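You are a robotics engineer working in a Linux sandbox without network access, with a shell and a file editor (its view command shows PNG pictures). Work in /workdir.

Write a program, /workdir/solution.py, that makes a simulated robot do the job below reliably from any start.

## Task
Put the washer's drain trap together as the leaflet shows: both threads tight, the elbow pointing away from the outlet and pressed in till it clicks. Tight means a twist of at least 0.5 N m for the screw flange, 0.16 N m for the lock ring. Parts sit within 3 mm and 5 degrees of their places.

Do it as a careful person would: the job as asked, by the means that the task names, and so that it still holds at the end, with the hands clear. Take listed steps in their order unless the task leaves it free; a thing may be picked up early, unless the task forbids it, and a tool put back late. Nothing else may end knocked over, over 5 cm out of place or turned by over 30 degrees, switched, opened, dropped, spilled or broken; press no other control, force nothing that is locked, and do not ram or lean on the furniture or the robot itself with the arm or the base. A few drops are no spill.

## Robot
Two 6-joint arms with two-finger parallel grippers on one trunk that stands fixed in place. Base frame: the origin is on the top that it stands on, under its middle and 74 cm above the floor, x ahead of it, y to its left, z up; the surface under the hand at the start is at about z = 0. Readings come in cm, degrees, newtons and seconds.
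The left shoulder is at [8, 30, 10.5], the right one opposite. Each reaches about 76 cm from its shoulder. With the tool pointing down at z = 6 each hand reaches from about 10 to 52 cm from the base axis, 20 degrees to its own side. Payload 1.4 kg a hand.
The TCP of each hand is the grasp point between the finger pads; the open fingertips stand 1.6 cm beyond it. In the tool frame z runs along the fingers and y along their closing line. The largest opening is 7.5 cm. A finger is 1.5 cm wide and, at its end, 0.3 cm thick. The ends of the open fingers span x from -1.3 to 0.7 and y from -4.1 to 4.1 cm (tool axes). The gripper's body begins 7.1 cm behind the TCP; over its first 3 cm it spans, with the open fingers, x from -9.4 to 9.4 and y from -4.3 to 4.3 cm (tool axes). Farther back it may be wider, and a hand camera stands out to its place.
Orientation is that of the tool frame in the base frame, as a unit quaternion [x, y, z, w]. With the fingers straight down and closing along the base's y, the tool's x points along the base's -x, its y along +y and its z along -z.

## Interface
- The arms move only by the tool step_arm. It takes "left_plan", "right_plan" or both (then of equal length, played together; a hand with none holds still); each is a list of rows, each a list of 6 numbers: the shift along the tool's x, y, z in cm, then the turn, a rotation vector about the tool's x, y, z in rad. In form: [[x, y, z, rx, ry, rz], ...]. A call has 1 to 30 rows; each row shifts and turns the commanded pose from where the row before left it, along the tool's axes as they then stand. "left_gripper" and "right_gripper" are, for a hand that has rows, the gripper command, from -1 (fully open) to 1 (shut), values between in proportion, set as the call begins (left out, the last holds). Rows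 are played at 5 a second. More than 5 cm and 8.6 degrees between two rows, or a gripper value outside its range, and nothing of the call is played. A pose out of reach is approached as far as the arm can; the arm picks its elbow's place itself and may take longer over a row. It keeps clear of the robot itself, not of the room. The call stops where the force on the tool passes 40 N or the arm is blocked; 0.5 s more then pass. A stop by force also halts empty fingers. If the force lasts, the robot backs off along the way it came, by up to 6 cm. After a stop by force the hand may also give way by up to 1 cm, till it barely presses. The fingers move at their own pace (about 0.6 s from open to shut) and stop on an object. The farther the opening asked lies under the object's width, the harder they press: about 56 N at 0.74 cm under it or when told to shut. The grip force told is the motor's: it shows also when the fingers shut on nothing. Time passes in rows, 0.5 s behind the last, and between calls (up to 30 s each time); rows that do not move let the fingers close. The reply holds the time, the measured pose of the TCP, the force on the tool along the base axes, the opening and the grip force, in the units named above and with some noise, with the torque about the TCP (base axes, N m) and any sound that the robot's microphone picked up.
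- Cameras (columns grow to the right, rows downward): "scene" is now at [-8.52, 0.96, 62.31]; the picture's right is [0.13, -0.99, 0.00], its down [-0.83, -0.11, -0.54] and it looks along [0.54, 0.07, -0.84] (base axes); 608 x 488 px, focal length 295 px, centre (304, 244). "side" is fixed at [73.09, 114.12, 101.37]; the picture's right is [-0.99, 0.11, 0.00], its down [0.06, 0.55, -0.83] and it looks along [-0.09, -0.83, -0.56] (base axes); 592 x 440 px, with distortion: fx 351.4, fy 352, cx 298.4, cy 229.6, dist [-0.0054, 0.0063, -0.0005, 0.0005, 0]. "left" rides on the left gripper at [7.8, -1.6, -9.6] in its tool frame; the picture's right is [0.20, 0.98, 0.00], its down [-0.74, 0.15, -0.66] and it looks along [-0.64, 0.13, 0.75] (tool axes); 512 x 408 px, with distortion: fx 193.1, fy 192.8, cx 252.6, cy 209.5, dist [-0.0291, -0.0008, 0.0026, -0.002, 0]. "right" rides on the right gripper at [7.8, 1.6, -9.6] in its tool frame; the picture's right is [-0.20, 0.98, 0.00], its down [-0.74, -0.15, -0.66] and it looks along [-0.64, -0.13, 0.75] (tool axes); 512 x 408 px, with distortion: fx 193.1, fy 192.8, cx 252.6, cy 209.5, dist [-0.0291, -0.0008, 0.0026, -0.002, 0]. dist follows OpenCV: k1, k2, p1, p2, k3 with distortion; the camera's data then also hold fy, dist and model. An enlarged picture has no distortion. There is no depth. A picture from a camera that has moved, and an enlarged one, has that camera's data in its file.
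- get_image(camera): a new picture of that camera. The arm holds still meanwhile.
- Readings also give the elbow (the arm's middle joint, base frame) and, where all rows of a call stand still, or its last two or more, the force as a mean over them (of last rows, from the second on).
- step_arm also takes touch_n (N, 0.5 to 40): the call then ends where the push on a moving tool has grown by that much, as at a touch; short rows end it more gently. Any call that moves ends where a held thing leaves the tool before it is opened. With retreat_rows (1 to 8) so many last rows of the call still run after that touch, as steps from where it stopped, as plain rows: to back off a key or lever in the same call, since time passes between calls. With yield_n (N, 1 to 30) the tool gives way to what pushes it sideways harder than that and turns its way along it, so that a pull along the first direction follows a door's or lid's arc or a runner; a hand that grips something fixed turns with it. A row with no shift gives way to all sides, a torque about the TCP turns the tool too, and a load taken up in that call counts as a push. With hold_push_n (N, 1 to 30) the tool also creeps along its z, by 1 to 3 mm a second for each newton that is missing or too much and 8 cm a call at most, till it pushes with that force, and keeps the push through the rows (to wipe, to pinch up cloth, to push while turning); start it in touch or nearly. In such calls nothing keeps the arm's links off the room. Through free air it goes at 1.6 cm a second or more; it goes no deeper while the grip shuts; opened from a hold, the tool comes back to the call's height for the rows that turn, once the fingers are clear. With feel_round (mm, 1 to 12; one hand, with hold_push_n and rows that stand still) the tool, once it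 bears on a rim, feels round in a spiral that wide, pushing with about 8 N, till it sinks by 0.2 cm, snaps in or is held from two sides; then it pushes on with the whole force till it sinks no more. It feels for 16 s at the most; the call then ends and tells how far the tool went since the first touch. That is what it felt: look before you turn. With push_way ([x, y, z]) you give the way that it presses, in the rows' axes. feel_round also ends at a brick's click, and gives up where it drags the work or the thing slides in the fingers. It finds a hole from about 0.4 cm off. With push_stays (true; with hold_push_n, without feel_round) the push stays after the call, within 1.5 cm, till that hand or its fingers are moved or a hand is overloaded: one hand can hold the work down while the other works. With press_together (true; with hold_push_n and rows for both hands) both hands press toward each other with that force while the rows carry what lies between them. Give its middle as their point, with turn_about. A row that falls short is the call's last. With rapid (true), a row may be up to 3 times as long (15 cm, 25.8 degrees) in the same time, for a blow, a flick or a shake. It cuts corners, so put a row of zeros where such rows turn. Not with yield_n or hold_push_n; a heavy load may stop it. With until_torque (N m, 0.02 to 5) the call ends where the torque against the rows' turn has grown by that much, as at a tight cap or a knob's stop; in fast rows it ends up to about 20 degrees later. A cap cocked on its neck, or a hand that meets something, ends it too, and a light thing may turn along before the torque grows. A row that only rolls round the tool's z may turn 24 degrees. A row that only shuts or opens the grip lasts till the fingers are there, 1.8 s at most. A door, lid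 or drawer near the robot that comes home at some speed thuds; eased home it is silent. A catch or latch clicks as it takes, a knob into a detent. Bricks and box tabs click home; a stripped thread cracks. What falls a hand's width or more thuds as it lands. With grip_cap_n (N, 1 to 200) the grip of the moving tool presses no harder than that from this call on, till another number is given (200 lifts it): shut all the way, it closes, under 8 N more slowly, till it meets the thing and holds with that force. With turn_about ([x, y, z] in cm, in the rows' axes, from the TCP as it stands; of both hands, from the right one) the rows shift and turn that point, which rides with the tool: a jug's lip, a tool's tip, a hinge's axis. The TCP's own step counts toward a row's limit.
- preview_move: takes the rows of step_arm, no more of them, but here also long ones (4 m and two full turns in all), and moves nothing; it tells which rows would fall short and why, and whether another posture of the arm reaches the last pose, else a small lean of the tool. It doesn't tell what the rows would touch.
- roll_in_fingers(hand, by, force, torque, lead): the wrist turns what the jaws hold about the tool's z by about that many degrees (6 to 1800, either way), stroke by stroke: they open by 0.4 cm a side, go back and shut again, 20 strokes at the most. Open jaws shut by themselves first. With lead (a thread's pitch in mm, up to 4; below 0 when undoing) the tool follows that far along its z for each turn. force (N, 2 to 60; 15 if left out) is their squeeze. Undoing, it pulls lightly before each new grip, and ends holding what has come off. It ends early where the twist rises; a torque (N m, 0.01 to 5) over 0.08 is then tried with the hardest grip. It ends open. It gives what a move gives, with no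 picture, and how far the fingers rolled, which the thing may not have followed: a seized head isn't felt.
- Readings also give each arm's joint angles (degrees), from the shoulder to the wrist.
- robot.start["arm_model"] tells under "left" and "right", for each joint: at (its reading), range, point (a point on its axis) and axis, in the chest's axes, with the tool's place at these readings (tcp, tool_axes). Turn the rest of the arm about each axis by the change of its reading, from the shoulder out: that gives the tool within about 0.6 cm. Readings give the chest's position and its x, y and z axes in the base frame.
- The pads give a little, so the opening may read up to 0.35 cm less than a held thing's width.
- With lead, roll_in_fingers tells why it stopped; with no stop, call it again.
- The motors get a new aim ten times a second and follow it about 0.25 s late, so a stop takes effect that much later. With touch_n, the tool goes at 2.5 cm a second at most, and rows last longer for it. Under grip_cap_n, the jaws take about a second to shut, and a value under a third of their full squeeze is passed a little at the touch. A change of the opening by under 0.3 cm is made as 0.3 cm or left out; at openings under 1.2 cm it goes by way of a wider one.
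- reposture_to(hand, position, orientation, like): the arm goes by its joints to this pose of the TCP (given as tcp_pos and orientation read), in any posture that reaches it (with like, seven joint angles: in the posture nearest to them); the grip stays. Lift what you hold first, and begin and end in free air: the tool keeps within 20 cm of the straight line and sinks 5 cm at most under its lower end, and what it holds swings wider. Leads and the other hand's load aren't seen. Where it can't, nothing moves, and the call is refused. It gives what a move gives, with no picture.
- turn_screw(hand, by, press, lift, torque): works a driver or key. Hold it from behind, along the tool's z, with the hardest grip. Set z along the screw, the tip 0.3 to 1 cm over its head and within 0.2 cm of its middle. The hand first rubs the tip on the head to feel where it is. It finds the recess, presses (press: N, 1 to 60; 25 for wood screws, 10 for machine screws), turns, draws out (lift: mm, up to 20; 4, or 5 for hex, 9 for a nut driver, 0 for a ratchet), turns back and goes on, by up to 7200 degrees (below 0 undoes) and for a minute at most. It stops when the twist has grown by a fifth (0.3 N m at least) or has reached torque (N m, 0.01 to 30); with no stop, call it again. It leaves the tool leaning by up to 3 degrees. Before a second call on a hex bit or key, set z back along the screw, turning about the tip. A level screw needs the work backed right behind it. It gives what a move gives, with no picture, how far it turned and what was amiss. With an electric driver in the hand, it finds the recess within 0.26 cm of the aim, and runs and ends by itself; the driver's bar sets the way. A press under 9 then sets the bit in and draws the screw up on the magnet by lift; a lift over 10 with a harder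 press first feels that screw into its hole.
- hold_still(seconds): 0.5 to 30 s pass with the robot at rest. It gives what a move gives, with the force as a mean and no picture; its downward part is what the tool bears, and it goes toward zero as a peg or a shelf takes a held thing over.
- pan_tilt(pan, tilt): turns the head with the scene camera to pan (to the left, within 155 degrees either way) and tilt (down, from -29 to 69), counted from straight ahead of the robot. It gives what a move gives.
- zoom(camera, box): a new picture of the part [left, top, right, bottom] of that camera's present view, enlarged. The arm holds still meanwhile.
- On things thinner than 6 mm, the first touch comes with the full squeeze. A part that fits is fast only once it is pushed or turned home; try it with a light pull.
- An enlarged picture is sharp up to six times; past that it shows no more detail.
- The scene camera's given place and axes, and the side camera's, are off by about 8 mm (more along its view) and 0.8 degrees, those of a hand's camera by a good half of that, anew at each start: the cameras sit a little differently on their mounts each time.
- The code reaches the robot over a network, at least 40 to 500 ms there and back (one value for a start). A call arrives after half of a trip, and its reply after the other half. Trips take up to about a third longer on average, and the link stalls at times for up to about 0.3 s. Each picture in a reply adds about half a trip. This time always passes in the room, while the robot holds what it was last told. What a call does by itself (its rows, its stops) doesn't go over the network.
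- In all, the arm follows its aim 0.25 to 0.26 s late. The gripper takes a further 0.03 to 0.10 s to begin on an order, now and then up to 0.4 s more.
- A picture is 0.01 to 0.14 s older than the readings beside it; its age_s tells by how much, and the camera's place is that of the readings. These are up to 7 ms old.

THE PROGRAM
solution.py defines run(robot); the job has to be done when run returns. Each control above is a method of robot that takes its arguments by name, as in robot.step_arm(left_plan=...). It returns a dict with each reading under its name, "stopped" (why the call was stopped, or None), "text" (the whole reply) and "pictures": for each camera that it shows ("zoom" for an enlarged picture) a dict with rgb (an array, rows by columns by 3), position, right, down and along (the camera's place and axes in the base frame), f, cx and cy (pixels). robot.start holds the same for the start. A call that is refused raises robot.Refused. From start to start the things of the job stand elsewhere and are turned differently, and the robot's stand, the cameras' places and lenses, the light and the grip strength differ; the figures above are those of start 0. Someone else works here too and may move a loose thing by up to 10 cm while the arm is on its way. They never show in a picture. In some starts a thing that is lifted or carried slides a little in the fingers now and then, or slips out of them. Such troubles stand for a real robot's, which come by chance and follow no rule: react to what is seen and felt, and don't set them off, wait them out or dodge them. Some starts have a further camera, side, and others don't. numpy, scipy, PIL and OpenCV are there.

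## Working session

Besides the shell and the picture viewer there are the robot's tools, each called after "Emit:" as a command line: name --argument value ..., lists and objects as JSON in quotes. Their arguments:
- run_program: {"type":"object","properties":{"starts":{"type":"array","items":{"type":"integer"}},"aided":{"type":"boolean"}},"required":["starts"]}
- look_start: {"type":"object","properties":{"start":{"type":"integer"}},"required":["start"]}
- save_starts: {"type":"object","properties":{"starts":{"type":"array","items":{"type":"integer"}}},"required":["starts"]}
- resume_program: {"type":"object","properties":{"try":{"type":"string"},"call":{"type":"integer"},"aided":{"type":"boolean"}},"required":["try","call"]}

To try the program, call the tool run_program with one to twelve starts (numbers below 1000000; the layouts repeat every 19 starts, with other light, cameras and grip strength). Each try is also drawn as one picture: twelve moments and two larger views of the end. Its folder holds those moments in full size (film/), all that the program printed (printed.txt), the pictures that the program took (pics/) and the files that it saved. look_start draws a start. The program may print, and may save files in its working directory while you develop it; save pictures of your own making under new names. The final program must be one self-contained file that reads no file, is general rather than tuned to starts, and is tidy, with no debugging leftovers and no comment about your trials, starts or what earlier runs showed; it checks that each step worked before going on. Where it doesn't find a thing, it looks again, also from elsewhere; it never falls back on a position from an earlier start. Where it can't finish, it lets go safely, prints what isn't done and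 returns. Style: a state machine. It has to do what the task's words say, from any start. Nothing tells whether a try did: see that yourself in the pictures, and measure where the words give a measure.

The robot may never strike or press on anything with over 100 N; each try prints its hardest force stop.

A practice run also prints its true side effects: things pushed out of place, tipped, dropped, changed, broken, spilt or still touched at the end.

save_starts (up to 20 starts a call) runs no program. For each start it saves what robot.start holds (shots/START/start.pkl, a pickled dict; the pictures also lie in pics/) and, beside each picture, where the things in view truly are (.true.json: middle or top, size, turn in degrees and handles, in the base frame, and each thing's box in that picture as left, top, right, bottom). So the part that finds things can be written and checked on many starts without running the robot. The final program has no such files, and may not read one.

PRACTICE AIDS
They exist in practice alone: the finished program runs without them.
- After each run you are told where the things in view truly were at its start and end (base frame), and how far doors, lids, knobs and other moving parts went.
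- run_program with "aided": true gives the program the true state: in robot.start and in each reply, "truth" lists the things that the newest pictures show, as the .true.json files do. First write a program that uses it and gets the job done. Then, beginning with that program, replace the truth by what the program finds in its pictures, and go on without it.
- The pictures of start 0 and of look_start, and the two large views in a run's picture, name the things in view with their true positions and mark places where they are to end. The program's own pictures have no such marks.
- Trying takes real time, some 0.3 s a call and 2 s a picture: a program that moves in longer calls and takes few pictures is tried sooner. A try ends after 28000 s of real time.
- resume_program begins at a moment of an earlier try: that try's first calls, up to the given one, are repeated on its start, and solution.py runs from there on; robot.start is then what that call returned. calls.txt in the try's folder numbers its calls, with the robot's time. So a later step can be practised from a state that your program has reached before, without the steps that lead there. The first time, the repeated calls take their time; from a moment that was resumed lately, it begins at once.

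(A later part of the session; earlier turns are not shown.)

```bash
cd /workdir; cat lib/f_scene.py
```

```text
from e_arm import *


# ------------------------------------------------------------------------------------------------------------- scene

POLE = Shape(post(1, 0, 4., 75), post(0, 0, 7.5, 6))
PEDESTAL = Shape(post(0, 0, 5.5, 14), block((-5, 5), (-11, 11), (0, 1)))
POT_ALONE = Shape(*POT, tint='grey')
POT_TOP = np.array([0, 0, 10.])
TALLEST = 11.       # no loose thing on the table is higher
BOARD_CHROMA = np.array([.33, -.38])
# Spots on an arm's side of the table, with the elevation to look from, round by round.
LOOKOUTS = [[(-18, 10, 70), (-2, 21, 70), (-15, 25, 65)], [(-22, 0, 55), (0, 12, 45), (-6, 30, 50)],
            [(-26, 14, 60), (8, 0, 75), (-12, 36, 60), (6, 30, 70)]]
LOOSE_SLACK, ANCHORED_SLACK = spread(.15, .4 * DEG), spread(.025, .15 * DEG)


def ground(points):
    """Height of the table, the board or the gasket's rails under points."""
    x, y = points[..., 0], points[..., 1]
    on_board = (x > BOARD_X[0]) & (x < BOARD_X[1]) & (np.abs(y) < BOARD_Y[1])
    on_rail = (np.abs(x - RAILS[0]) < 6.5) & (np.abs(np.abs(y - RAILS[1]) - 3.55) < .8)
    return np.where(on_rail, RAILS[2], BOARD_TOP * on_board)


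def rested(shape, R, place):
    """The pose of a shape that is turned by R and set down with its middle over a place."""
    T = pose(R, np.r_[place[:2], 0] - R @ shape.centre)
    skin = apply(T, shape.skin)
    return shift(z=(ground(skin) - skin[:, 2]).max()) @ T


def grounded(view, shape, T):
    """A pose moved along the line of sight until the shape rests on the ground."""
    eye, middle = view.camera[:3, 3], apply(T, shape.centre)
    for _ in range(2):
        height = apply(rested(shape, T[:3, :3], middle), shape.centre)[2]
        middle = eye + (middle - eye) * (height - eye[2]) / (middle[2] - eye[2])
    return rested(shape, T[:3, :3], middle)


def patches(views, shape, turns, places, count):
    """The places at which the views agree best on a patch of the shape's colour, size and outline."""
    skin = shape.skin[np.linspace(0, len(shape.skin) - 1, 37).astype(int)] - shape.centre
    skin *= np.maximum(1 - .3 * (not shape.plain) / norm(skin), 0)[:, None]
    bodies = [places[:, None] + skin @ R.T for R in turns]
    bodies = [body + Z * (ground(body) - body[..., 2]).max(1)[:, None, None] for body in bodies]
    shown, scores = np.array([view.shows(places + Z * 2) for view in views]), np.zeros((len(turns), len(places)))
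    for view, inside in zip(views, shown):
        like = cv2.GaussianBlur(view.likeness(shape.tint), (0, 0), 1.5)
        round_it = turn(2, midpoints(14) * 2 * np.pi)[:, :, 0] @ view.camera[:3, :3].T * (shape.radius + .6)
        for score, body in zip(scores, bodies if inside.any() else []):
            inner, outer = [sample(like, view.project(points)).mean(1)
                            for points in (body[inside], body[inside].mean(1)[:, None] + round_it)]
            score[inside] += inner - .7 * outer
    colour, best = scores.max(0) / (shown.sum(0) + .3), []
    while len(best) < 12 and colour.max() > .03:
        k = colour.argmax()
        poses = [rested(shape, turns[j], places[k]) for j in np.argsort(-scores[:, k])[:2]]
        edges = max(sum(max(slide(view, shape, T, 1.5, .25)[0], 0) for view in compress(views, shown[:, k])) for T in poses)
        best.append((edges / (shown[:, k].sum() + .3) + .7 * colour[k], k))
        colour = np.where(norm(places - places[k]) < min(shape.radius + 1, 4), 0, colour)
    return [places[k] for _, k in sorted(best, reverse=True)[:count]]


def pose_at(view, part, place):
    """The best match of a part near a place, whichever way it lies."""
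    fits = []
    for rest in part.rests:
        slid = [slide(view, part, rested(part, R, place), 3., .2) for R in part.turns(rest, np.pi / 8, (0, 18))]
        guesses = [grounded(view, part, T) for _, T in sorted(slid, key=lambda each: -each[0])[:8]]
        fits.append(locate([view], part, guesses, spread([.7, .7, .4], 7 * DEG), 1., .1, 3))
    return max(fits, key=lambda found: found.evidence)


def grid(xs, ys, step):
    return np.stack(np.meshgrid(np.arange(*xs, step), np.arange(*ys, step), [0.]), -1).reshape(-1, 3)


class Scene:
    """Both arms, and what is known of the things round them."""

    def __init__(self, robot):
        self.robot, self.random = robot, np.random.default_rng(0)
        self.arms = [Arm(robot, 'left'), Arm(robot, 'right')]
        self.poses, self.built = {}, []     # of the parts that no hand holds, by shape; the parts that are in place
        self.keep_above = TALLEST           # dropped once the parts are found
        self.sightings = []                 # of the station

    @property
    def station_known(self):
        return bool(self.sightings)

    def other(self, arm):
        return self.arms[arm is self.arms[0]]

    # -- keeping clear

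    def things(self, but=()):
        fixed = [(PEDESTAL, pose(arm.stand[:3, :3], arm.base * [1, 1, 0])) for arm in self.arms]
        fixed += [(POLE, self.arms[0].stand)] + [(STATION, np.eye(4))] * self.station_known
        return fixed + [(shape, T) for shape, T in self.poses.items() if shape not in but]

    def gaps(self, points, but=()):
        """Distances from points to the table, to the things on it and to the leaflet's side of the board."""
        flat = points.reshape(-1, 3)
        gap = flat[:, 2] - self.keep_above
        if self.station_known:
            gap = np.minimum(gap, .95 * (BOARD_X[1] + 2 + .3 * flat[:, 2] - flat[:, 0]))
        for shape, T in self.things(but):
            near = norm(flat - apply(T, shape.centre)) < shape.radius + np.minimum(gap, 8)
            gap[near] = np.minimum(gap[near], shape.gap(apply(inv(T), flat[near])))
        return gap.reshape(points.shape[:-1])

    def clearance(self, arm, q, width=None, but=(), with_load=True, with_other=True):
        """The least gap that the arm leaves to anything, for each row of joint angles."""
        centres, radii = arm.balls(q, width)
        gap = (self.gaps(centres[:, :-5], but) - radii[:-5]).min(1)
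        hand = norm(centres[:, :-12, None] - centres[:, None, -5:]) - radii[:-12, None] - radii[-5:]
        gap = np.minimum(gap, hand.min((1, 2)))
        if with_other:
            others, other_radii = self.other(arm).balls(self.other(arm).q)
            big, other_big = radii > 1, other_radii > .35
            apart = norm(centres[:, big | (radii < .16), None] - others[other_big]) - other_radii[other_big]
            gap = np.minimum(gap, (apart.min(2) - radii[big | (radii < .16)]).min(1) - 2)
        if arm.load and with_load:
            gap = np.minimum(gap, self.gaps(apply(arm.tool_at(q) @ arm.hold, arm.load.skin[::3]), but).min(1))
        return gap

    def route(self, arm, goal, room=2.):
        """Joint waypoints to a goal that keep clear of everything, or None."""
        ends = np.array([arm.q, goal])
        tight = self.clearance(arm, ends) - .25
        places = arm.tool_at(ends)[:, :3, 3]
        for attempt in range(250):
            size = min(attempt / 60, 1.5)
            shares = [[], [.5], [.1, .9], [.15], [.85]][attempt and 1 + attempt % 4]
            vias = [arm.q + t * (goal - arm.q) + size * (self.random.normal(0, .2, 6) - [0, .35, .15, 0, 0, 0])
                    for t in shares]
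            way = np.array([arm.q, *vias, goal])
            if len(vias) and arm.chain.margin(way[1:-1]).min() < 3 * DEG:
                continue
            path = np.concatenate([np.linspace(a, b, int(norm((b - a) * [1, 1, 1, .5, .4, .3]) / .05) + 2)
                                   for a, b in zip(way, way[1:])])
            away = norm(arm.tool_at(path)[:, None, :3, 3] - places)
            if arm.chain.margin(path).min() < min(arm.chain.margin(ends).min() - 1 * DEG, 0):
                continue
            if (self.clearance(arm, path) > np.minimum(room, (tight + .25 * away).min(1))).all():
                return way[1:]
        return None

    def travel(self, arm, goal):
        way = self.route(arm, goal)
        if way is None:
            self.park(self.other(arm))
            way = self.route(arm, goal)
        if way is None:
            raise Trouble('no free way for the %s arm' % arm.side)
        self.take(arm, way)

    def take(self, arm, way):
        for q in way:
            arm.resync()
            arm.swing(q, 2. if arm.load else 3.2)

    def park(self, arm):
        """Draws an arm back to its own side."""
        goal = np.array([20 * np.sign(arm.chain.base[1]), -35, 82, 88, 0, 0]) * DEG
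        way = self.route(arm, goal) if np.abs(goal - arm.q).max() > 3 * DEG else None
        self.take(arm, [] if way is None else way)

    # -- looking

    def blockers(self, arm=None):
        hands = [(hand_shape(each.width), each.tool) for each in self.arms]
        loads = [(each.load, each.tool @ each.hold) for each in self.arms if each.load]
        return hands + loads + self.things()

    def snap(self, arm, point, radius):
        """An enlarged picture of a ball, from where the arm stands."""
        local, lens = apply(inv(arm.tool @ arm.mount), point), arm.lens
        if local[2] < 2:
            raise Trouble('the %s camera looks elsewhere' % arm.side)
        size = np.array(lens['rgb'].shape[1::-1]) - 1.
        stretch = norm(local) / local[2]
        half = np.minimum(max(lens['f'] * radius / local[2] * stretch ** .5, 36) * np.array([1.25, 1]), size / 2)
        middle = np.clip(local[:2] / local[2] * lens['f'] + [lens['cx'], lens['cy']], half, size - half)
        picture = self.robot.zoom(camera=arm.side, box=np.r_[middle - half, middle + half].round(1).tolist())
        picture = picture['pictures']['zoom']
        arm.note(camera_pose(picture) @ inv(arm.given_mount))
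        return View(picture, arm.tool @ arm.mount, LOOSE_SLACK, self.blockers(), arm.cast)

    def aim(self, arm, point, distance, elevation, azimuth=None, roll=None, radius=3., of=(), room=3.):
        """Moves an arm to where its camera sees a ball from about that distance and direction. False if it can't."""
        count, normal = 4000, self.random.normal
        R = (turn(2, heading_of(point - arm.base) + normal(0, .5, count)) @ turn(1, normal(2.8, .55, count))
             @ turn(0, normal(0, .4, count)) @ turn(2, normal(0, .9, count)) @ arm.mount[:3, :3])
        top = -.12 - radius / distance
        sight = unit(np.c_[normal(0, .15, count), top - np.abs(normal(0, .15, count)), np.ones(count)])
        away, reach = -(R @ sight[..., None])[..., 0], distance * self.random.uniform(.85, 1.5, count)
        eyes = point + reach[:, None] * away
        q = arm.joints_for(pose(R, eyes) @ inv(arm.mount))
        cost = np.abs(np.arcsin(away[:, 2]) - elevation) / (8 * DEG) + np.abs(reach / distance - 1) * 8
        cost += .5 * norm(q - arm.q) + 3 * norm(sight[:, :2]) + (0 if roll is None else 4 * np.abs(q[:, 5] - roll))
        if azimuth is not None:
            cost += np.abs(wrap(heading_of(away) - azimuth)) * np.cos(elevation) / (12 * DEG)
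        order = np.argsort(cost)
        order = order[arm.chain.margin(q[order]) > 5 * DEG]
        others = [(shape, T) for shape, T in self.things(but=of) if shape is not STATION or STATION not in of]
        others.append((hand_shape(self.other(arm).width), self.other(arm).tool))
        probes, tries = point + .4 * radius * np.r_[np.eye(3), -np.eye(3)[:2]], 0
        for batch in np.array_split(order, len(order) // 40 + 1) if len(order) else []:
            for k in batch[self.clearance(arm, q[batch]) > room]:
                if not any((shape.hits(apply(inv(T), eyes[k]), apply(inv(T), probes)) < .93).any() for shape, T in others):
                    way, tries = self.route(arm, q[k]), tries + 1
                    if way is not None or tries == 4:
                        self.take(arm, [] if way is None else way)
                        return way is not None
        return False

    # -- calibration

    def find_mount(self, arm):
        """Finds how the camera sits on the hand from pictures of the fingers."""
        views, hands = [], []
        for opening in (2., WIDEST):
            arm.open(opening)
            view = self.snap(arm, apply(arm.tool, -1.2 * Z), 5.2)
            view.camera, view.slack, view.blockers = arm.given_mount, spread(.01, .05 * DEG), []
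            views.append(view)
            hands.append(hand_shape(arm.width))
        eye, sight = arm.given_mount[:3, 3], unit(arm.given_mount[:3, 3])
        starts = []
        for depth in np.arange(-1.2, 1.3, .3):
            slid = [slide(view, hand, pose(p=depth * sight), 1.3, .06) for view, hand in zip(views, hands)]
            starts.append((sum(score for score, _ in slid), [T for _, T in slid]))
        starts.sort(key=lambda each: -each[0])
        found = max((fit(views, hands, np.eye(4), spread(.5, .8 * DEG), each, .1, np.zeros(3)) for _, each in starts[:3]),
                    key=lambda each: each.score)
        if found.score < .45:
            return False
        arm.mount = inv(found.pose) @ arm.given_mount
        return True

    def see_station(self, arm, view, guesses, rough):
        """Finds the station in a view and keeps what that tells of the arm. False if it isn't found."""
        view.blockers = view.blockers[:2]
        doubt, reach = (spread(1.2, 4 * DEG), 6) if rough else (spread(.5, 1.2 * DEG), 3)
        found = locate([view], STATION, guesses, doubt, reach, .3, 6 if rough else 2, POT_TOP)
        if found.score < .55 or found.share < .25:
            return False
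        view.camera = inv(found.pose) @ view.camera
        lever = np.eye(6)
        lever[:3, 3:] = np.cross(POT_TOP - apply(view.camera @ inv(arm.mount), arm.chain.wrist), np.eye(3))
        back = np.kron(np.eye(2), found.pose[:3, :3].T)
        doubt = back @ inv(found.information) @ back.T + lever @ spread(.08, .3 * DEG) @ lever.T
        self.sightings.append((arm, arm.q, arm.trail, view.camera, inv(np.linalg.cholesky(doubt))))
        board = grid((-14, 11), (-28, 29), 1.) + Z * BOARD_TOP
        board = board[(np.abs(board[:, :2]) > [9, 10]).any(1) & view.shows(board)]
        if len(board) > 150:
            arm.cast = np.median(sample(view.chroma(), view.project(board)[None])[0], 0) - BOARD_CHROMA
        self.calibrate()
        return True

    def calibrate(self):
        """Fits the robot's stand and both arms' errors to all sightings of the station."""
        def misses(x):
            terms = [x[3:]]
            for each, errors in zip(self.arms, x[3:].reshape(2, -1)):
                each.stand, each.errors = inv(pose(turn(2, x[2]), (x[0], x[1], 0))), errors * ERRORS
                own = [sighting[1:] for sighting in self.sightings if sighting[0] is each]
                if own:
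                    q, trail, cameras, whiten = map(np.array, zip(*own))
                    miss = (whiten @ twist_to(each.tool_at(q, trail) @ each.mount, cameras, POT_TOP)[..., None])[..., 0]
                    terms.append((miss / (1 + (miss ** 2).sum(1, keepdims=True) / 25) ** .25).ravel())
            return np.concatenate(terms)

        arm, q, _, camera, _ = self.sightings[0]
        station = arm.chain.tool(q) @ arm.mount @ inv(camera)
        first = np.r_[station[:2, 3], heading_of(station[:3, 0]), np.zeros(2 * len(ERRORS))]
        misses(least_squares(misses, first, method='lm', max_nfev=400).x)

    def find_station(self, arm):
        """Looks for the pot in front of the robot, from several places if need be."""
        for y, elevation in ((0, 55), (10, 40), (-10, 40), (0, 70)):
            if self.aim(arm, np.array([35., y, 5]), 38, elevation * DEG, radius=12, room=5):
                view = self.snap(arm, np.array([35., y, 5]), 24)
                turns = turn(2, np.arange(4) * np.pi / 2)
                for place in patches([view], POT_ALONE, turns, grid((15, 55), (-30, 30), 1.5), 4):
                    guesses = [pose(turn(2, a), place + z * unit(view.camera[:3, 3] - place))
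                               for a in np.arange(48) * np.pi / 24 for z in (-2.5, 0, 2.5)]
                    if self.see_station(arm, self.snap(arm, place + POT_TOP / 2, 15), guesses, True):
                        return

    def learn(self, arm):
        """Sights the station from varied postures until the arm's errors are known."""
        side, seen = np.sign(arm.chain.base[1]), 0
        plan = [(30, 50, 0), (24, 30, 50), (24, 65, -50), (32, 25, -35), (22, 45, 20), (30, 65, 70), (24, 25, -70),
                (26, 40, 0), (28, 55, 35), (28, 35, -20)]
        for distance, elevation, roll in plan:
            if seen < 7 and self.aim(arm, POT_TOP / 2, distance, elevation * DEG, roll=side * roll * DEG, radius=9,
                                     of=[STATION], room=4 if seen < 2 else 2):
                view = self.snap(arm, POT_TOP / 2, 15)
                seen += self.see_station(arm, view, [np.eye(4)], seen < 3)
        if seen < 4:
            raise Trouble('the %s camera does not make out the pot' % arm.side)

    # -- finding parts

    def survey(self, wanted):
        """Finds parts on the table, looking from more places while one is missing."""
        self.keep_above = TALLEST
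        for spots in LOOKOUTS:
            views = []
            for arm in self.arms:
                self.park(self.other(arm))
                for x, y, elevation in spots:
                    spot = np.array([x, y * np.sign(arm.chain.base[1]), 0.])
                    if self.aim(arm, spot, 33, elevation * DEG, radius=8, of=[STATION] + PARTS):
                        views.append(self.snap(arm, spot, 25))
            for part in sorted(wanted, key=lambda part: (part is CUP, part is ELBOW, part is FLANGE)):
                if views and part not in self.poses:
                    self.search(part, views)
            if all(part in self.poses for part in wanted):
                break
        self.keep_above = 0.

    def search(self, part, views):
        """Looks closely at the places where wide views suggest a part, until it is found."""
        places = grid((-36, BOARD_X[1] + 1.5), (-46, 46), 1.1)
        ahead = apply(inv(self.arms[0].stand), places)[:, 0] > -2
        places = places[ahead & (self.gaps_to_things(places + Z * 3.5) > 1)]
        turns = [R for rest in part.rests for R in part.turns(rest, np.pi / 3)]
        for place in patches(views, part, turns, places, 3):
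            found = self.inspect(part, place)
            if found:
                self.poses[part] = found.pose
                return

    def inspect(self, part, place):
        """The match of a part near a place in a close look, or None."""
        middle = place + Z * (ground(place) + 2)
        for arm in sorted(self.arms, key=lambda each: abs(norm(place - each.base) - 28)):
            if self.aim(arm, middle, 24, 58 * DEG, radius=part.radius, of=[part]):
                found = pose_at(self.snap(arm, middle, part.radius + 3.5), part, place)
                on_table = apply(found.pose, part.centre)[0] < BOARD_X[1] + 2.5
                return found if found.score > part.match and found.share > .5 and on_table else None
        return None

    def gaps_to_things(self, points):
        gaps = [shape.gap(apply(inv(T), points.reshape(-1, 3))) for shape, T in self.things()]
        return np.min(gaps, 0).reshape(points.shape[:-1])
```

```bash
cd /workdir; cat lib/g_hands.py
```

```text
from f_scene import *


# ---------------------------------------------------------------------------------------------------------- handling

YAWS = np.arange(-180, 180, 10) * DEG
SPARE = 1.6         # by how much the open fingers clear a part
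PRESS = 30.         # N that the elbow's catch may ask for
DETOUR = 6.         # the cost of a grasp that only serves to set a part down elsewhere


class Missing(Trouble):
    """A part is not where it was believed to be."""


@dataclass
class Grasp:
    arm: Arm
    grip: Grip
    tool: np.ndarray        # in the part's frame

    @property
    def opening(self):
        return min(self.grip.width + SPARE, WIDEST)

    def over(self, T, height):
        """The tool's pose for a part at T, drawn back as nearly upward as the fingers' plane allows."""
        tool = T @ self.tool
        return pose(p=np.multiply.outer(height, unit(Z - tool[:3, 1] * tool[2, 1]))) @ tool

    def is_like(self, other, T):
        """Whether it is much the same, for a part at T, as another grasp that is given in the station's frame."""
        twist = twist_to(T @ self.tool, other.tool, other.tool[:3, 3])
        return self.arm is other.arm and norm(twist[:3]) < 3 and norm(twist[3:]) < 20 * DEG

    def can_press(self, q):
        leads = self.arm.leads(q, self.grip.centre, PRESS)
        return self.grip is ELBOW.grips[0] and self.arm.chain.margin(q + leads) > 1 * DEG


def cramp(arm, tools):
    """A cost for tool poses that grows toward the joints' ends; infinite beyond them."""
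    q = arm.joints_for(tools)
    margin = arm.chain.margin(q)
    return np.where(margin > 3 * DEG, np.maximum(15 * DEG - margin, 0) / (6 * DEG) + .3 * np.abs(q[..., 5]), np.inf)


def yaw_costs(part, yaws):
    return np.abs(wrap(yaws - AWAY)) * (part is ELBOW)


def off_course(T):
    """The turn that would point the elbow away from the outlet."""
    return wrap(AWAY - heading_of(T[:3, 0]))


def keep_heading(part, T, like):
    """The pose of a round part, turned about its axis to be nearest to another pose."""
    if part is ELBOW:
        return T
    R = T[:3, :3].T @ like[:3, :3]
    return T @ spin(np.arctan2(R[1, 0] - R[0, 1], R[0, 0] + R[1, 1]))


class Hands(Scene):
    """Plans grasps, takes parts up and measures them."""

    def __init__(self, robot):
        super().__init__(robot)
        self.arm = self.arms[0]     # the one at work
        self.tried = []             # grasps, in the station's frame

    # -- planning

    def yaw_for(self, grasp, part, hold):
        """The best heading for building in a part that is held like that, or None."""
        arm, heights = grasp.arm, np.array([[part.release], [part.entry + 2]])
        tools = shift(z=heights) @ spin(YAWS) @ inv(hold)
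        costs = cramp(arm, tools).max(0) + yaw_costs(part, YAWS)
        for k in np.argsort(costs)[:min(12, np.isfinite(costs).sum()) * grasp.grip.builds]:
            gaps = self.clearance(arm, arm.joints_for(tools[:, k]), grasp.grip.width + .3, [part], False, False)
            if (gaps > [0, 1]).all():
                return YAWS[k]
        return None

    def options(self, part, T):
        """The grasps of a part at a pose that the arms reach, with their costs, cheapest first."""
        options = []
        for arm, grip in product(self.arms, part.grips):
            tools = T @ grip.tools
            costs = grip.costs + np.maximum(cramp(arm, tools), cramp(arm, shift(z=4.) @ tools))
            costs += max(norm(T[:3, 3] - arm.base) - 35, 0) / 20
            costs += 4 * np.abs(tools[:, 2, 1]) + np.where(tools[:, 2, 2] < -.35, 1 + tools[:, 2, 2], np.inf)
            usable = np.flatnonzero(np.isfinite(costs))
            places = shift(z=part.entry + 2) @ spin(YAWS[::2, None]) @ grip.tools[usable]
            building = (cramp(arm, places) + yaw_costs(part, YAWS[::2, None])).min(0, initial=DETOUR)
            costs = costs[usable] + building * grip.builds
            options += [(cost, Grasp(arm, grip, grip.tools[k])) for cost, k in zip(costs, usable)]
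        return sorted(options, key=itemgetter(0))

    def grasps(self, part, T):
        """Yields grasps that differ and have room, best first. Those like one that has failed come later."""
        rated, given = [], []
        for cost, grasp in self.options(part, T) + [(np.inf, None)]:
            while rated and rated[0][0] < cost:
                best = rated.pop(0)[1]
                if not any(best.is_like(other, T) for other in given):
                    given.append(replace(best, tool=T @ best.tool))
                    yield best
            room = self.room_for(grasp, part, T) if grasp else 0.
            if room > .1:
                cost += 1.5 * max(1.2 - room, 0) + self.crowding(grasp, T)
                cost += 2 * sum(grasp.is_like(other, T) for other in self.tried)
                cost += DETOUR * (self.yaw_for(grasp, part, inv(grasp.tool)) is None)
                insort(rated, (cost, grasp), key=itemgetter(0))

    def crowding(self, grasp, T):
        """A cost for a hand that comes near an arm's base, which the robot is shy of."""
        centres, radii = grasp.arm.balls(grasp.arm.joints_for(T @ grasp.tool), grasp.opening)
        return max(9 - min((norm((centres - arm.base)[:, :2]) - radii)[:-12].min() for arm in self.arms), 0)

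    def room_for(self, grasp, part, T):
        """The gap that a hand leaves to other things while it comes down on a part."""
        q = grasp.arm.joints_for(grasp.over(T, np.array([0, 1.5, 4])))
        if grasp.arm.chain.margin(q).min() < 1 * DEG:
            return -1.
        centres, radii = grasp.arm.balls(q, grasp.opening)
        if (part.gap(apply(inv(T), centres.reshape(-1, 3))).reshape(len(q), -1) - radii).min() < .05:
            return -1.
        return self.clearance(grasp.arm, q, grasp.opening, [part], False, False).min()

    def sweep(self, arm, part, height):
        """The pitch that allows the widest stroke round a threaded part on the trap, and that stroke's headings."""
        headings, best = heading_of(-arm.base) + np.arange(90, -91, -3) * DEG, (0., [])
        for pitch in np.array([22, 27, 17, 32, 38, 45]) * DEG:
            q = arm.joints_for(shift(z=height) @ part.grips[0].tool(headings, pitch))
            free = arm.chain.margin(q) > 5 * DEG
            if len(best[1]) > 30 and pitch > 35 * DEG or not free.any():
                continue
            free[free] = self.clearance(arm, q[free], WIDEST, [part]) > .4
            for run in np.split(np.arange(len(free)), np.flatnonzero(~free)):
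                if free[run].sum() > len(best[1]) + 3:
                    best = pitch, headings[run[free[run]]]
        if not len(best[1]):
            raise Trouble('the %s arm cannot turn the %s' % (arm.side, part.name))
        return best

    def stroke(self, T):
        """A grasp of the elbow on the trap, and the angles through which it can turn it toward its heading."""
        grip, need, options = ELBOW.grips[0], off_course(T), []
        for arm, total in product(self.arms, (need, need - np.copysign(2 * np.pi, need))):
            angles = np.linspace(0, total, int(abs(total) / (3 * DEG)) + 2)
            tools = spin(angles[:, None]) @ T @ grip.tools
            costs = np.maximum.accumulate(np.maximum(cramp(arm, tools), cramp(arm, shift(z=2.) @ tools)))
            for k, count in enumerate(np.isfinite(costs).sum(0)):
                if count > 1:
                    grasp, end = Grasp(arm, grip, grip.tools[k]), arm.joints_for(tools[count - 1, k])
                    last = count == len(angles) and grasp.can_press(end)
                    effort = arm.leads(end, grip.centre, PRESS) ** 2 @ STIFFNESS if last else 12
                    cost = 10 * abs(total - angles[count - 1]) + abs(total) + effort + .3 * costs[count - 1, k]
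                    options.append((cost + .1 * grip.costs[k], grasp, angles[:count]))
        for _, grasp, angles in sorted(options, key=itemgetter(0)):
            path = grasp.arm.joints_for(spin(angles[::-3]) @ T @ grasp.tool)
            if min(self.room_for(grasp, ELBOW, T), *self.clearance(grasp.arm, path, 5., [ELBOW], False, False)) > .3:
                return grasp, angles
        raise Trouble('no way to turn the elbow')

    def berth(self, arm):
        """A free pose on the table for the part in the hand, as nearly upright as the arm can set it."""
        part, count, uniform = arm.load, 6000, self.random.uniform
        places = grid((-26, BOARD_X[1] - 3), (-26, 27), 1.5)
        spokes = np.arange(1, 4)[:, None, None] / 3 * turn(2, midpoints(16) * 2 * np.pi)[:, :, 0]
        discs = places[:, None] + (part.radius + .3) * spokes.reshape(-1, 3)
        clear = self.gaps_to_things(discs + Z * (ground(discs)[..., None] + 1.1)).min(1) > 1
        places[:, 2] = ground(discs).max(1)
        places = places[clear & (np.ptp(ground(discs), axis=1) == 0) | (part is GASKET) & (norm(places - RAILS) < 1)]
        if not len(places):
            raise Trouble('no room to set the %s down' % part.name)
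        places, rests = self.random.choice(places, count), self.random.choice(part.rests, count)
        rolls = uniform(-np.pi, np.pi, count) * (part is not ELBOW)
        R = turn(2, uniform(-np.pi, np.pi, count)) @ turn(0, rests) @ turn(2, rolls)
        places[:, 2] -= (R[:, 2] @ (part.skin - part.centre).T).min(1)
        poses = pose(R, places) @ pose(p=-part.centre)
        tools = poses @ inv(arm.hold)
        costs = np.maximum(cramp(arm, tools), cramp(arm, shift(z=4.) @ tools)) + 4 * np.abs(rests) + 2 * tools[:, 2, 2]
        costs += norm(places - apply(arm.tool @ arm.hold, part.centre)) / 15 + 4 * np.abs(tools[:, 2, 1])
        costs -= self.gaps_to_things(places * [1, 1, 0] + 8 * Z).clip(0, 7)
        for batch in np.array_split(np.argsort(costs), count // 60):
            batch = batch[np.isfinite(costs[batch])]
            if len(batch):
                free = self.clearance(arm, arm.joints_for(tools[batch]), arm.width + 1, (), False, False) > .25
                if free.any():
                    return poses[batch[free][0]]
        raise Trouble('no place to set the %s down' % part.name)

    # -- taking

    def see_part(self, views, part, guesses, doubt, reach, broods=1):
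        """The pose of a part near the guesses, or None. Less will do for one that the fingers are felt to hold."""
        found = locate(views, part, guesses, doubt, reach, .07, broods)
        if found.score < part.match + .05:
            wider = locate(views, part, guesses, 8 * doubt, reach + .7, .07, broods + 3)
            found = wider if wider.score > found.score + .04 and wider.evidence > found.evidence else found
        held = any(arm.load is part and arm.width > EMPTY for arm in self.arms)
        seen = found.score > (.2 if held else min(.8 * part.match, .27)) and found.share > .15
        return keep_heading(part, found.pose, guesses[0]) if seen else None

    def refresh(self, arm, part):
        """Measures a loose part against the hand that is about to take it."""
        guess = self.poses[part]
        view = self.snap(arm, apply(guess, part.centre), part.radius + 1.5)
        view.slack = ANCHORED_SLACK
        T = self.see_part([view], part, [guess], spread([.3, .3, .15], 3 * DEG), 1.5)
        if T is None:
            raise Missing('the %s is not where it was' % part.name)
        self.poses[part] = T
        return T

    def drift(self, arm, part):
        """Where the trap, with a part on it, stands by an arm's own reckoning."""
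        view = self.anchored(arm, apply(self.poses[part], part.centre), part.radius)
        return arm.tool @ arm.mount @ inv(view.camera)

    def approach(self, part, grasps):
        """Brings a hand over a part, for the first of the grasps that it can get to."""
        for grasp in grasps:
            arm = grasp.arm
            *overs, at = arm.joints_for(grasp.over(self.poses[part], np.array([9., 7, 5.5, 4, -1.5])))
            overs = np.array(overs)
            overs = overs[(arm.chain.margin(overs) > 1 * DEG) & (self.clearance(arm, overs, with_other=False) > .6)]
            if len(overs):
                self.park(self.other(arm))
                arm.resync()
                arm.open(grasp.opening)
                way = self.route(arm, overs[0])
                if way is not None and arm.would_follow([*way, at]):
                    self.arm = arm
                    self.take(arm, way)
                    return grasp
        raise Trouble('no way to take the %s' % part.name)

    def seize(self, grasp, part, on_trap):
        """Comes down on a part, shuts the fingers on it and checks their width."""
        arm = grasp.arm
        T = self.poses[part] if on_trap else self.refresh(arm, part)
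        arm.glide(grasp.over(T, 3.))
        T = self.drift(arm, part) @ T if on_trap else self.refresh(arm, part)
        if self.room_for(grasp, part, self.poses[part]) < 0:
            raise Trouble('no room for the fingers at the %s' % part.name)
        arm.glide(grasp.over(T, 1.6), .7)
        arm.settle(grasp.over(T, 1.6), grasp.grip.centre, .15)
        arm.glide(grasp.over(T, .45), .4)
        arm.settle(grasp.over(T, 0), grasp.grip.centre)
        if norm(arm.tool[:3, 3] - grasp.over(T, 0)[:3, 3]) > .4:
            raise Trouble('the fingers did not get round the %s' % part.name)
        arm.shut(part.force)
        if not grasp.grip.fits(arm.width):
            raise Trouble('the fingers did not take the %s' % part.name)
        arm.load, arm.hold = part, inv(arm.tool) @ T
        del self.poses[part]

    def lift(self, arm, height=3.5):
        """Raises the part in the hand by a height, and at least clear of the trap if it is there."""
        T = arm.tool @ arm.hold
        if norm(T[:2, 3]) < 5:
            height = max(height, arm.load.entry + 1.2 - T[2, 3])
        arm.glide(shift(z=height) @ arm.tool, .6)

    def rise(self, arm):
        """Raises an empty hand above the things on the table, by the shoulder alone."""
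        q = arm.q - np.outer(np.arange(0, 50, 2) * DEG, np.eye(6)[1])
        free = arm.chain.margin(q[1:]) > min(arm.chain.margin(arm.q), .05) - .01
        self.take(arm, q[1:][free & (arm.tool_at(q)[:-1, 2, 3] < TALLEST + 3)][-1:])

    def release(self, arm, T, spare=.8):
        """Opens the fingers on a part that then lies at T."""
        arm.relax()
        arm.open(arm.width + spare)
        self.poses[arm.load], arm.load = T, None

    def back_off(self, arm, distance=4.):
        """Draws the fingers off whatever is between them, within their own plane and as nearly upward as can be."""
        ways = turn(1, np.arange(-100, 101, 10) * DEG) @ -Z @ arm.tool[:3, :3].T
        q = arm.joints_for(pose(p=ways[:, None] * np.linspace(.25, 1, 4)[:, None] * distance) @ arm.tool)
        free = arm.chain.margin(q).min(1) > 0
        if not free.any():
            raise Trouble('the %s arm cannot draw back' % arm.side)
        gaps = self.clearance(arm, q[free].reshape(-1, 6)).reshape(-1, 4)
        merit = 2 * np.minimum(gaps.min(1), .2) + .3 * np.minimum(gaps[:, -1], 2) + 2 * ways[free, 2]
        arm.glide(pose(p=ways[free][merit.argmax()] * distance) @ arm.tool, .7)

    def feel(self, arm, widely=False):
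        """Finds how the part sits in the fingers."""
        part, guess = arm.load, arm.tool @ arm.hold
        view = self.snap(arm, apply(guess, part.centre), part.radius + 1 + widely)
        view.slack = ANCHORED_SLACK
        doubt = spread(.25, np.array([3, 8, 3]) * DEG, arm.tool[:3, :3]) * (1 + 5 * widely)
        T = self.see_part([view], part, [guess], doubt, 1. + widely, 2 + 3 * widely)
        if T is None or arm.width < EMPTY:
            raise Missing('the %s is not in the fingers' % part.name)
        arm.hold = inv(arm.tool) @ T

    # -- measuring at the trap

    def anchored(self, arm, point, radius):
        """A view of the trap whose camera pose is set right by the trap's own edges."""
        low = np.array([0, 0, 7.])
        view = self.snap(arm, (point + low) / 2, max(7.5, norm(point - low) / 2 + radius))
        trap = Shape(STATION, *[Placed(part, self.poses[part]) for part in self.built])
        riding = [(shape, T) for shape, T in view.blockers if shape is not STATION and shape not in self.built]
        view.blockers, view.slack = riding, spread(.01, .05 * DEG)
        doubt = spread(.3, 1 * DEG)
        found = locate([view], trap, [np.eye(4)], doubt, 1., .08, 0, point)
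        if found.score < .4:
            view.blockers, view.slack = self.blockers(), doubt
            return view
        view.camera = inv(found.pose) @ view.camera
        view.slack = inv(found.information + inv(doubt)) + ANCHORED_SLACK
        view.blockers = self.blockers()
        k = self.arms.index(arm)
        view.blockers[k] = view.blockers[k][0], inv(found.pose) @ view.blockers[k][1]
        return view

    def measure(self, part, guesses, doubt, reach=.8, broods=1):
        """The pose of a part at the trap, from both hands' cameras; None if they don't show it there."""
        point = apply(guesses[0], part.centre)
        views = [self.anchored(arm, point, part.radius + reach - .8) for arm in self.arms if self.faces(arm, point)]
        return self.see_part(views, part, guesses, doubt, reach, broods) if views else None

    def search_trap(self, arm, part):
        """Looks for a part in or on the trap."""
        self.park(self.other(arm))
        self.aim(arm, part.entry * Z, 24, 60 * DEG, radius=5, of=PARTS + [STATION])
        self.watch(arm, part.entry, 35 * DEG)
        guesses = [shift(z=z) @ spin(yaw) for z in (part.entry, part.release, part.seat)
                   for yaw in (YAWS[::3] if part is ELBOW else [0.])]
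        T = self.measure(part, guesses, spread(.6, 10 * DEG), 2.5, 5)
        if T is not None:
            self.poses[part] = T
        return T is not None

    @staticmethod
    def faces(arm, point):
        local = apply(inv(arm.tool @ arm.mount), point)
        return 4 < local[2] < 40 and abs(local[0]) < local[2] and abs(local[1]) < .85 * local[2]

    def watch(self, arm, height, elevation=25 * DEG):
        """Has the other arm look at the trap from the side."""
        watcher, point = self.other(arm), np.array([0, 0, height])
        beside = heading_of((arm.tool @ arm.mount)[:3, 3]) + np.pi / 2 * np.sign(arm.chain.base[1])
        return self.aim(watcher, point, 26, elevation, beside, radius=4, of=PARTS + [STATION], room=2.)
```

```bash
cd /workdir; cat lib/h_job.py
```

```text
from g_hands import *


# --------------------------------------------------------------------------------------------------------------- job

PATIENCE = 16       # setbacks borne with one part,
ENDURANCE = 200     # and steps of any kind
LEAD = .2           # of both threads
WRIGGLE = np.array([1, 2, 1, 0, -1, -2, -1, 0, 0]) * 2.5 * DEG


def proud(part, T, height):
    """How far the higher side of a part stands above a height, or its axis off the trap's."""
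    return max(T[2, 3] - height + norm(part.skin[:, :2]).min() * tilt_of(T), norm(T[:2, 3]) - .1, 4 * tilt_of(T))


class Job(Hands):
    """The state machine. Each state is a method that returns the next one, or None at the end."""

    def __init__(self, robot):
        super().__init__(robot)
        self.grasp, self.yaw, self.ready, self.faults = None, 0., False, []
        self.last = np.zeros(3)     # where the part in work was last known to be
        self.mishaps = Trouble, robot.Refused, ValueError
        self.begin_part()

    def begin_part(self):
        self.steps = self.setbacks = self.fumbles = self.catches = self.strokes = 0
        self.turned, self.axis, self.tried = 0., np.zeros(3), []
        self.placed = False         # it rests on the trap
        self.fast = False           # its thread is tight, or it has clicked

    @property
    def part(self):
        return PARTS[len(self.built)]

    @property
    def missing(self):
        return [part for part in PARTS if part not in self.poses]

    def step(self, state):
        self.steps += 1
        try:
            return self.give_up if self.steps == ENDURANCE else state()
        except Dropped as trouble:
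            self.last, self.arm.load = self.arm.tool[:3, 3], None
            return self.after(trouble, self.recover)
        except self.mishaps as trouble:
            return self.after(trouble, self.recover if self.ready else self.get_bearings)

    def after(self, setback, state):
        """The state to go on with after a setback."""
        print('Setback: %s.' % setback)
        self.setbacks += 1 if self.ready else 4
        return state if self.setbacks <= PATIENCE else self.give_up

    # -- getting to know the place

    def start(self):
        for arm in self.arms:
            arm.glide(pose(turn(1, -15 * DEG) @ arm.tool[:3, :3], arm.tool[:3, 3] + [-3, 0, 7]), 2.)
        for arm in self.arms:
            self.find_mount(arm)
        return self.get_bearings

    def get_bearings(self):
        self.sightings = []
        for arm in self.arms:
            arm.stand, arm.errors = np.eye(4), np.zeros(len(ERRORS))
        for arm in self.arms:
            if not self.station_known:
                self.park(self.other(arm))
                self.find_station(arm)
        if not self.station_known:
            raise Trouble('the pot was not found')
        for arm in self.arms:
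            self.park(self.other(arm))
            self.learn(arm)
        self.ready, self.setbacks = True, 0
        return self.take_stock

    def take_stock(self):
        self.survey(self.missing)
        return self.pick

    def find_again(self):
        """Looks for the part round where it last was, then everywhere."""
        arm, part, place = self.arm, self.part, self.last * [1, 1, 0]
        self.poses.pop(part, None)
        self.rise(arm)
        self.keep_above = TALLEST
        self.placed = norm(place) < 7 and self.search_trap(arm, part)
        if not self.placed and self.aim(arm, place, 30, 70 * DEG, radius=8, of=[STATION] + PARTS):
            self.search(part, [self.snap(arm, place, 20)])
        if self.missing:
            self.survey(self.missing)
        self.keep_above = 0.
        if part not in self.poses:
            self.placed = self.search_trap(arm, part)
        if part not in self.poses:
            self.setbacks += 4
            raise Missing('the %s was not found' % part.name)
        return self.check if self.placed else self.pick

    # -- bringing a part to its place

    def pick(self):
        part = self.part
        if part not in self.poses:
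            return self.find_again
        self.last = apply(self.poses[part], part.centre)
        self.grasp = self.approach(part, self.grasps(part, self.poses[part]))
        self.tried.append(replace(self.grasp, tool=self.poses[part] @ self.grasp.tool))
        self.seize(self.grasp, part, self.placed)
        self.placed, self.fumbles = False, 0
        self.lift(self.arm)
        self.feel(self.arm)
        return self.carry

    def tool_for(self, height, twist=0.):
        """The tool's pose for the part at a height on the trap's axis."""
        return shift(z=height) @ spin(self.yaw + twist) @ inv(self.arm.hold)

    def carry(self):
        arm, part = self.arm, self.part
        self.yaw = self.yaw_for(self.grasp, part, arm.hold)
        if self.yaw is None:
            return self.after('the %s sits badly in the fingers' % part.name, self.set_down)
        self.travel(arm, arm.joints_for(self.tool_for(part.entry + 2)))
        self.feel(arm)
        self.watch(arm, part.entry)
        self.gauge()
        arm.bias = np.zeros(6)
        return self.align

    def gauge(self):
        """Measures the part in the hand against the trap."""
        arm, part = self.arm, self.part
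        T = self.measure(part, [arm.tool @ arm.hold], spread(.2, 2 * DEG))
        if T is None or arm.width < EMPTY:
            raise Missing('the %s is not seen in the fingers' % part.name)
        arm.hold = inv(arm.tool) @ T
        return T

    def align(self):
        """Has the part hover right over its place."""
        arm, part, dips = self.arm, self.part, 0
        height, within = part.entry + .45, .25 if part is CUP else .09
        for attempt in range(6):
            for _ in range(4):
                arm.dip(self.tool_for(height), max(.8 - .1 * dips, .4))
                dips += 1
                if norm((arm.tool @ arm.hold)[:2, 3]) < within + .02 * attempt:
                    break
            T = self.gauge()
            if norm(T[:2, 3]) < within + .02 * (1 + attempt) and tilt_of(T) < (1.5 + .3 * attempt) * DEG:
                return self.insert
        raise Trouble('the %s could not be lined up' % part.name)

    def insert(self):
        """Lowers the part by stages and sees that it follows. Where it stalls, it is centred anew and wriggled."""
        arm, part, lowest, stalls = self.arm, self.part, self.part.release - .15, 0
        z, height = (arm.tool @ arm.hold)[2, 3], max(part.entry - .65, lowest)
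        arm.sink(z - height)
        while True:
            T = self.gauge()
            stalled = T[2, 3] > height + .1 + .12 * (z - height)
            z = T[2, 3]
            if tilt_of(T) < 5 * DEG and z < part.release + (.5 if stalls and not part.twist else .25):
                return self.let_go
            if tilt_of(T) > 5 * DEG or stalled and stalls == 3:
                break
            height = max(z - (3.5 if z < part.entry - .75 and not stalled else .55), lowest - .2 * stalled)
            if stalled:
                stalls += 1
                arm.settle(self.tool_for(z + .03), arm.hold[:3, 3], .05, .15, 4)
                arm.trace(self.tool_for(np.interp(range(9), [0, 2], [z, height]), WRIGGLE), touching=True)
            else:
                arm.glide(self.tool_for(height), .3, arm.hold[:3, 3], touching=True)
        self.lift(arm, 0.)
        self.catches += 1
        return self.after('the %s caught on its way in' % part.name, self.align if self.catches % 5 else self.set_down)

    def let_go(self):
        self.placed, self.turned = True, 0.
        self.release(self.arm, self.arm.tool @ self.arm.hold)
        return self.withdraw

    def withdraw(self):
        self.last = apply(self.poses[self.part], self.part.centre)
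        self.back_off(self.arm, 5.)
        return self.check

    def check(self):
        """Sees how the part sits on the trap, and what is left to do with it."""
        part = self.part
        home = shift(z=part.seat) @ pose(levelled(self.poses[part]))
        if not self.faces(self.other(self.arm), part.entry * Z):
            self.watch(self.arm, part.entry)
        T = self.measure(part, [self.poses[part], home], spread(.2, np.array([2, 2, 4]) * DEG), 1., 2)
        if T is None:
            self.placed = False
            raise Missing('the %s is not seen on the trap' % part.name)
        self.poses[part] = T
        if part is ELBOW and not self.fast and proud(part, T, part.release) < .45:
            return self.point
        if part is ELBOW and self.fast and abs(off_course(T)) > 5 * DEG:
            self.faults.append('the elbow does not point away from the outlet')
        if part.twist and not self.fast and (self.turned > np.pi or proud(part, T, part.release) < .3):
            return self.reach_round
        if part is GASKET and .2 + .03 * self.strokes < proud(part, T, part.seat) < 1.2 and self.strokes < 4:
            return self.nudge_gasket
        if proud(part, T, part.seat) < (.33 if part is GASKET else .45):
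            return self.next_part
        if self.fast:
            self.faults.append('the %s is fast but seems not to be home' % part.name)
            return self.next_part
        self.strokes = 0
        return self.after('the %s is not in its place' % part.name, self.pick)

    def next_part(self):
        part = self.part
        if part is not ELBOW:
            self.poses[part] = shift(z=part.seat)
        self.built.append(part)
        self.begin_part()
        return self.finish if part is PARTS[-1] else self.pick

    def nudge_gasket(self):
        """Pushes a gasket that hangs on the pot's lip from its low side, with the shut fingertips."""
        T, options = self.poses[GASKET], []
        low = unit((T[:3, 2] * 10 + T[:3, 3]) * [1, 1, 0])
        for arm, grip in product(self.arms, GASKET.grips):
            tools = shift(z=GASKET.seat - .5) @ grip.tools
            off = np.abs(wrap(heading_of(apply(tools, grip.centre)) - heading_of(low)))
            tools = pose(p=1.5 * low) @ tools
            costs = grip.costs + cramp(arm, tools) + cramp(arm, shift(z=3.) @ tools) + off / (8 * DEG)
            options += [(costs[k], arm, tools[k], grip) for k in np.argsort(costs)[:20] if costs[k] < np.inf]
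        for _, arm, tool, grip in sorted(options, key=itemgetter(0)):
            if self.clearance(arm, arm.joints_for(tool[None]), 0., [GASKET], with_other=False) > .2:
                break
        else:
            raise Trouble('no way to push the gasket')
        self.arm, self.strokes = arm, self.strokes + 1
        self.park(self.other(arm))
        arm.shut(10)
        self.travel(arm, arm.joints_for(shift(z=3.) @ tool))
        tool = self.drift(arm, GASKET) @ tool
        arm.glide(shift(z=.4) @ tool, .5)
        arm.settle(tool, grip.centre, .2, .2)
        arm.glide(pose(p=-1.15 * low) @ tool, .3, touching=True)
        arm.glide(tool, .5)
        arm.glide(shift(z=3.) @ tool, opening=WIDEST)
        return self.check

    # -- threads

    @property
    def level(self):
        return max(self.part.release - LEAD * self.turned / (2 * np.pi), self.part.seat)

    def reach_round(self):
        """Puts the open fingers round the threaded part."""
        arm, part, grip = self.arm, self.part, self.part.grips[0]
        self.poses[part] = shift(z=self.level)
        self.park(self.other(arm))
        pitch, headings = self.sweep(arm, part, self.level)
        self.grasp = Grasp(arm, grip, grip.tool(np.median(headings), pitch))
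        self.approach(part, [self.grasp])
        arm.open(WIDEST)
        self.axis = apply(self.drift(arm, part), self.level * Z) - self.level * Z
        arm.glide(pose(p=self.axis) @ self.grasp.over(self.poses[part], .2), .7)
        return self.screw

    def screw(self):
        """Turns the part by one stroke."""
        arm, part, grip = self.arm, self.part, self.part.grips[0]
        if self.turned > 2 * np.pi * (2 + (part.release - part.seat) / LEAD):
            self.turned = 0.
            raise Trouble('the thread of the %s does not take' % part.name)
        pitch, headings = self.sweep(arm, part, self.level)
        centre = pose(p=self.axis + self.level * Z)
        now = headings.mean() + wrap(heading_of(arm.tool[:3, 1]) - np.pi / 2 - headings.mean())
        arm.trace(shift(z=.1) @ centre @ grip.tool(np.linspace(now, headings[0], 14)[1:], pitch))
        arm.settle(centre @ grip.tool(headings[0], pitch), grip.centre, .2, .25, 4)
        arm.shut(part.force)
        if not grip.fits(arm.width):
            raise Trouble('the fingers did not take the %s' % part.name)
        first = arm.tool
        stopped = self.swivel(headings[1:] - headings[0], self.axis, until_torque=part.twist)
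        self.turned -= wrap(twist_to(first, arm.tool, self.axis)[5] + np.pi / 2) - np.pi / 2
        if stopped:
            return self.tighten
        arm.relax()
        arm.open(WIDEST)
        return self.screw

    def swivel(self, angles, axis, **options):
        """Turns the hand about an upright axis."""
        poses = pose(p=axis) @ spin(angles) @ pose(p=-axis) @ self.arm.tool
        return self.arm.trace(poses, touching=True, **options)

    def tighten(self):
        """Leans into the turn and feels whether the thread holds its twist."""
        arm, part = self.arm, self.part
        for _ in range(10):
            arm.lean(spin(-1 * DEG))
            self.fast = arm.reply[arm.side + '_torque'][2] > part.twist + .15
            if self.fast:
                break
        arm.relax()
        arm.open(WIDEST)
        self.poses[part] = shift(z=self.level)
        return self.withdraw if self.fast else self.screw

    # -- the elbow

    def point(self):
        """Turns the elbow in the bush as far toward its heading as one grasp allows."""
        self.strokes += 1
        if self.strokes > 10:
            return self.give_up
        self.grasp, angles = self.stroke(self.poses[ELBOW])
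        self.approach(ELBOW, [self.grasp])
        self.seize(self.grasp, ELBOW, True)
        arm = self.arm
        self.swivel(angles[1:], (arm.tool @ arm.hold)[:3, 3])
        if abs(off_course(arm.tool @ arm.hold)) < 12 * DEG and self.grasp.can_press(arm.q):
            return self.press
        return self.leave_elbow

    def leave_elbow(self):
        heading = heading_of((self.arm.tool @ self.arm.hold)[:3, 0])
        self.release(self.arm, shift(z=ELBOW.seat + .2 * (not self.fast)) @ spin(heading), SPARE)
        return self.withdraw

    def press(self):
        """Sets the elbow's heading by sight, then presses harder and harder until it clicks."""
        arm = self.arm
        self.watch(arm, ELBOW.seat + 4, 45 * DEG)
        for _ in range(6):
            T = self.gauge()
            if abs(off_course(T)) < 1 * DEG:
                break
            self.swivel(off_course(T) * np.array([.5, 1]), T[:3, 3])
        on_axis, arm.clicked, force = apply(arm.hold, 4 * Z), False, 0.
        with suppress(Trouble):
            while not arm.clicked and force < PRESS:
                force += 4
                arm.bear(on_axis, force)
            for share in (.6, .3, 0.):
                arm.bear(on_axis, share * force)
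        self.fast = arm.clicked
        return self.leave_elbow

    # -- trouble and the end

    def recover(self):
        """Sees what the hand holds, gets it free and takes the work up again."""
        arm = self.arm
        arm.resync()
        arm.relax()
        if arm.load:
            self.last = apply(arm.tool @ arm.hold, arm.load.centre)
            if self.placed:
                self.release(arm, arm.tool @ arm.hold)
            elif arm.width < EMPTY:
                arm.load = None
            else:
                self.fumbles += 1
                with suppress(Missing, OutOfReach):
                    self.lift(arm, 1.)
                    self.feel(arm, widely=True)
                return self.carry if self.fumbles < 3 else self.set_down
        if arm.opening < arm.width + .3:
            arm.open(arm.width + 1)
        with suppress(Trouble):
            self.back_off(arm)
        return self.check if self.placed and self.part in self.poses else self.find_again

    def set_down(self):
        """Puts the part on a free spot, to take it anew."""
        arm = self.arm
        T = self.berth(arm)
        self.park(self.other(arm))
        self.travel(arm, arm.joints_for(shift(z=3.) @ T @ inv(arm.hold)))
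        arm.glide(T @ inv(arm.hold), .4, touching=True)
        self.last = apply(T, arm.load.centre)
        self.release(arm, T)
        self.back_off(arm)
        return self.find_again

    def give_up(self):
        self.faults.append('not built in: ' + ', '.join(part.name for part in PARTS[len(self.built):]))
        with suppress(*self.mishaps):
            if self.arm.load and not self.placed:
                self.set_down()
        with suppress(*self.mishaps):
            if self.arm.opening < self.arm.width + .3:
                self.arm.relax()
                self.arm.open(self.arm.width + 1)
                self.arm.load = None
                self.back_off(self.arm)
        return self.finish

    def finish(self):
        for arm in (self.other(self.arm), self.arm):
            with suppress(*self.mishaps):
                self.park(arm)
        print('Not done: %s.' % '; '.join(self.faults) if self.faults else 'The drain trap is put together.')
        return None


def run(robot):
    job = Job(robot)
    state = job.start
    while state:
        state = job.step(state)
```

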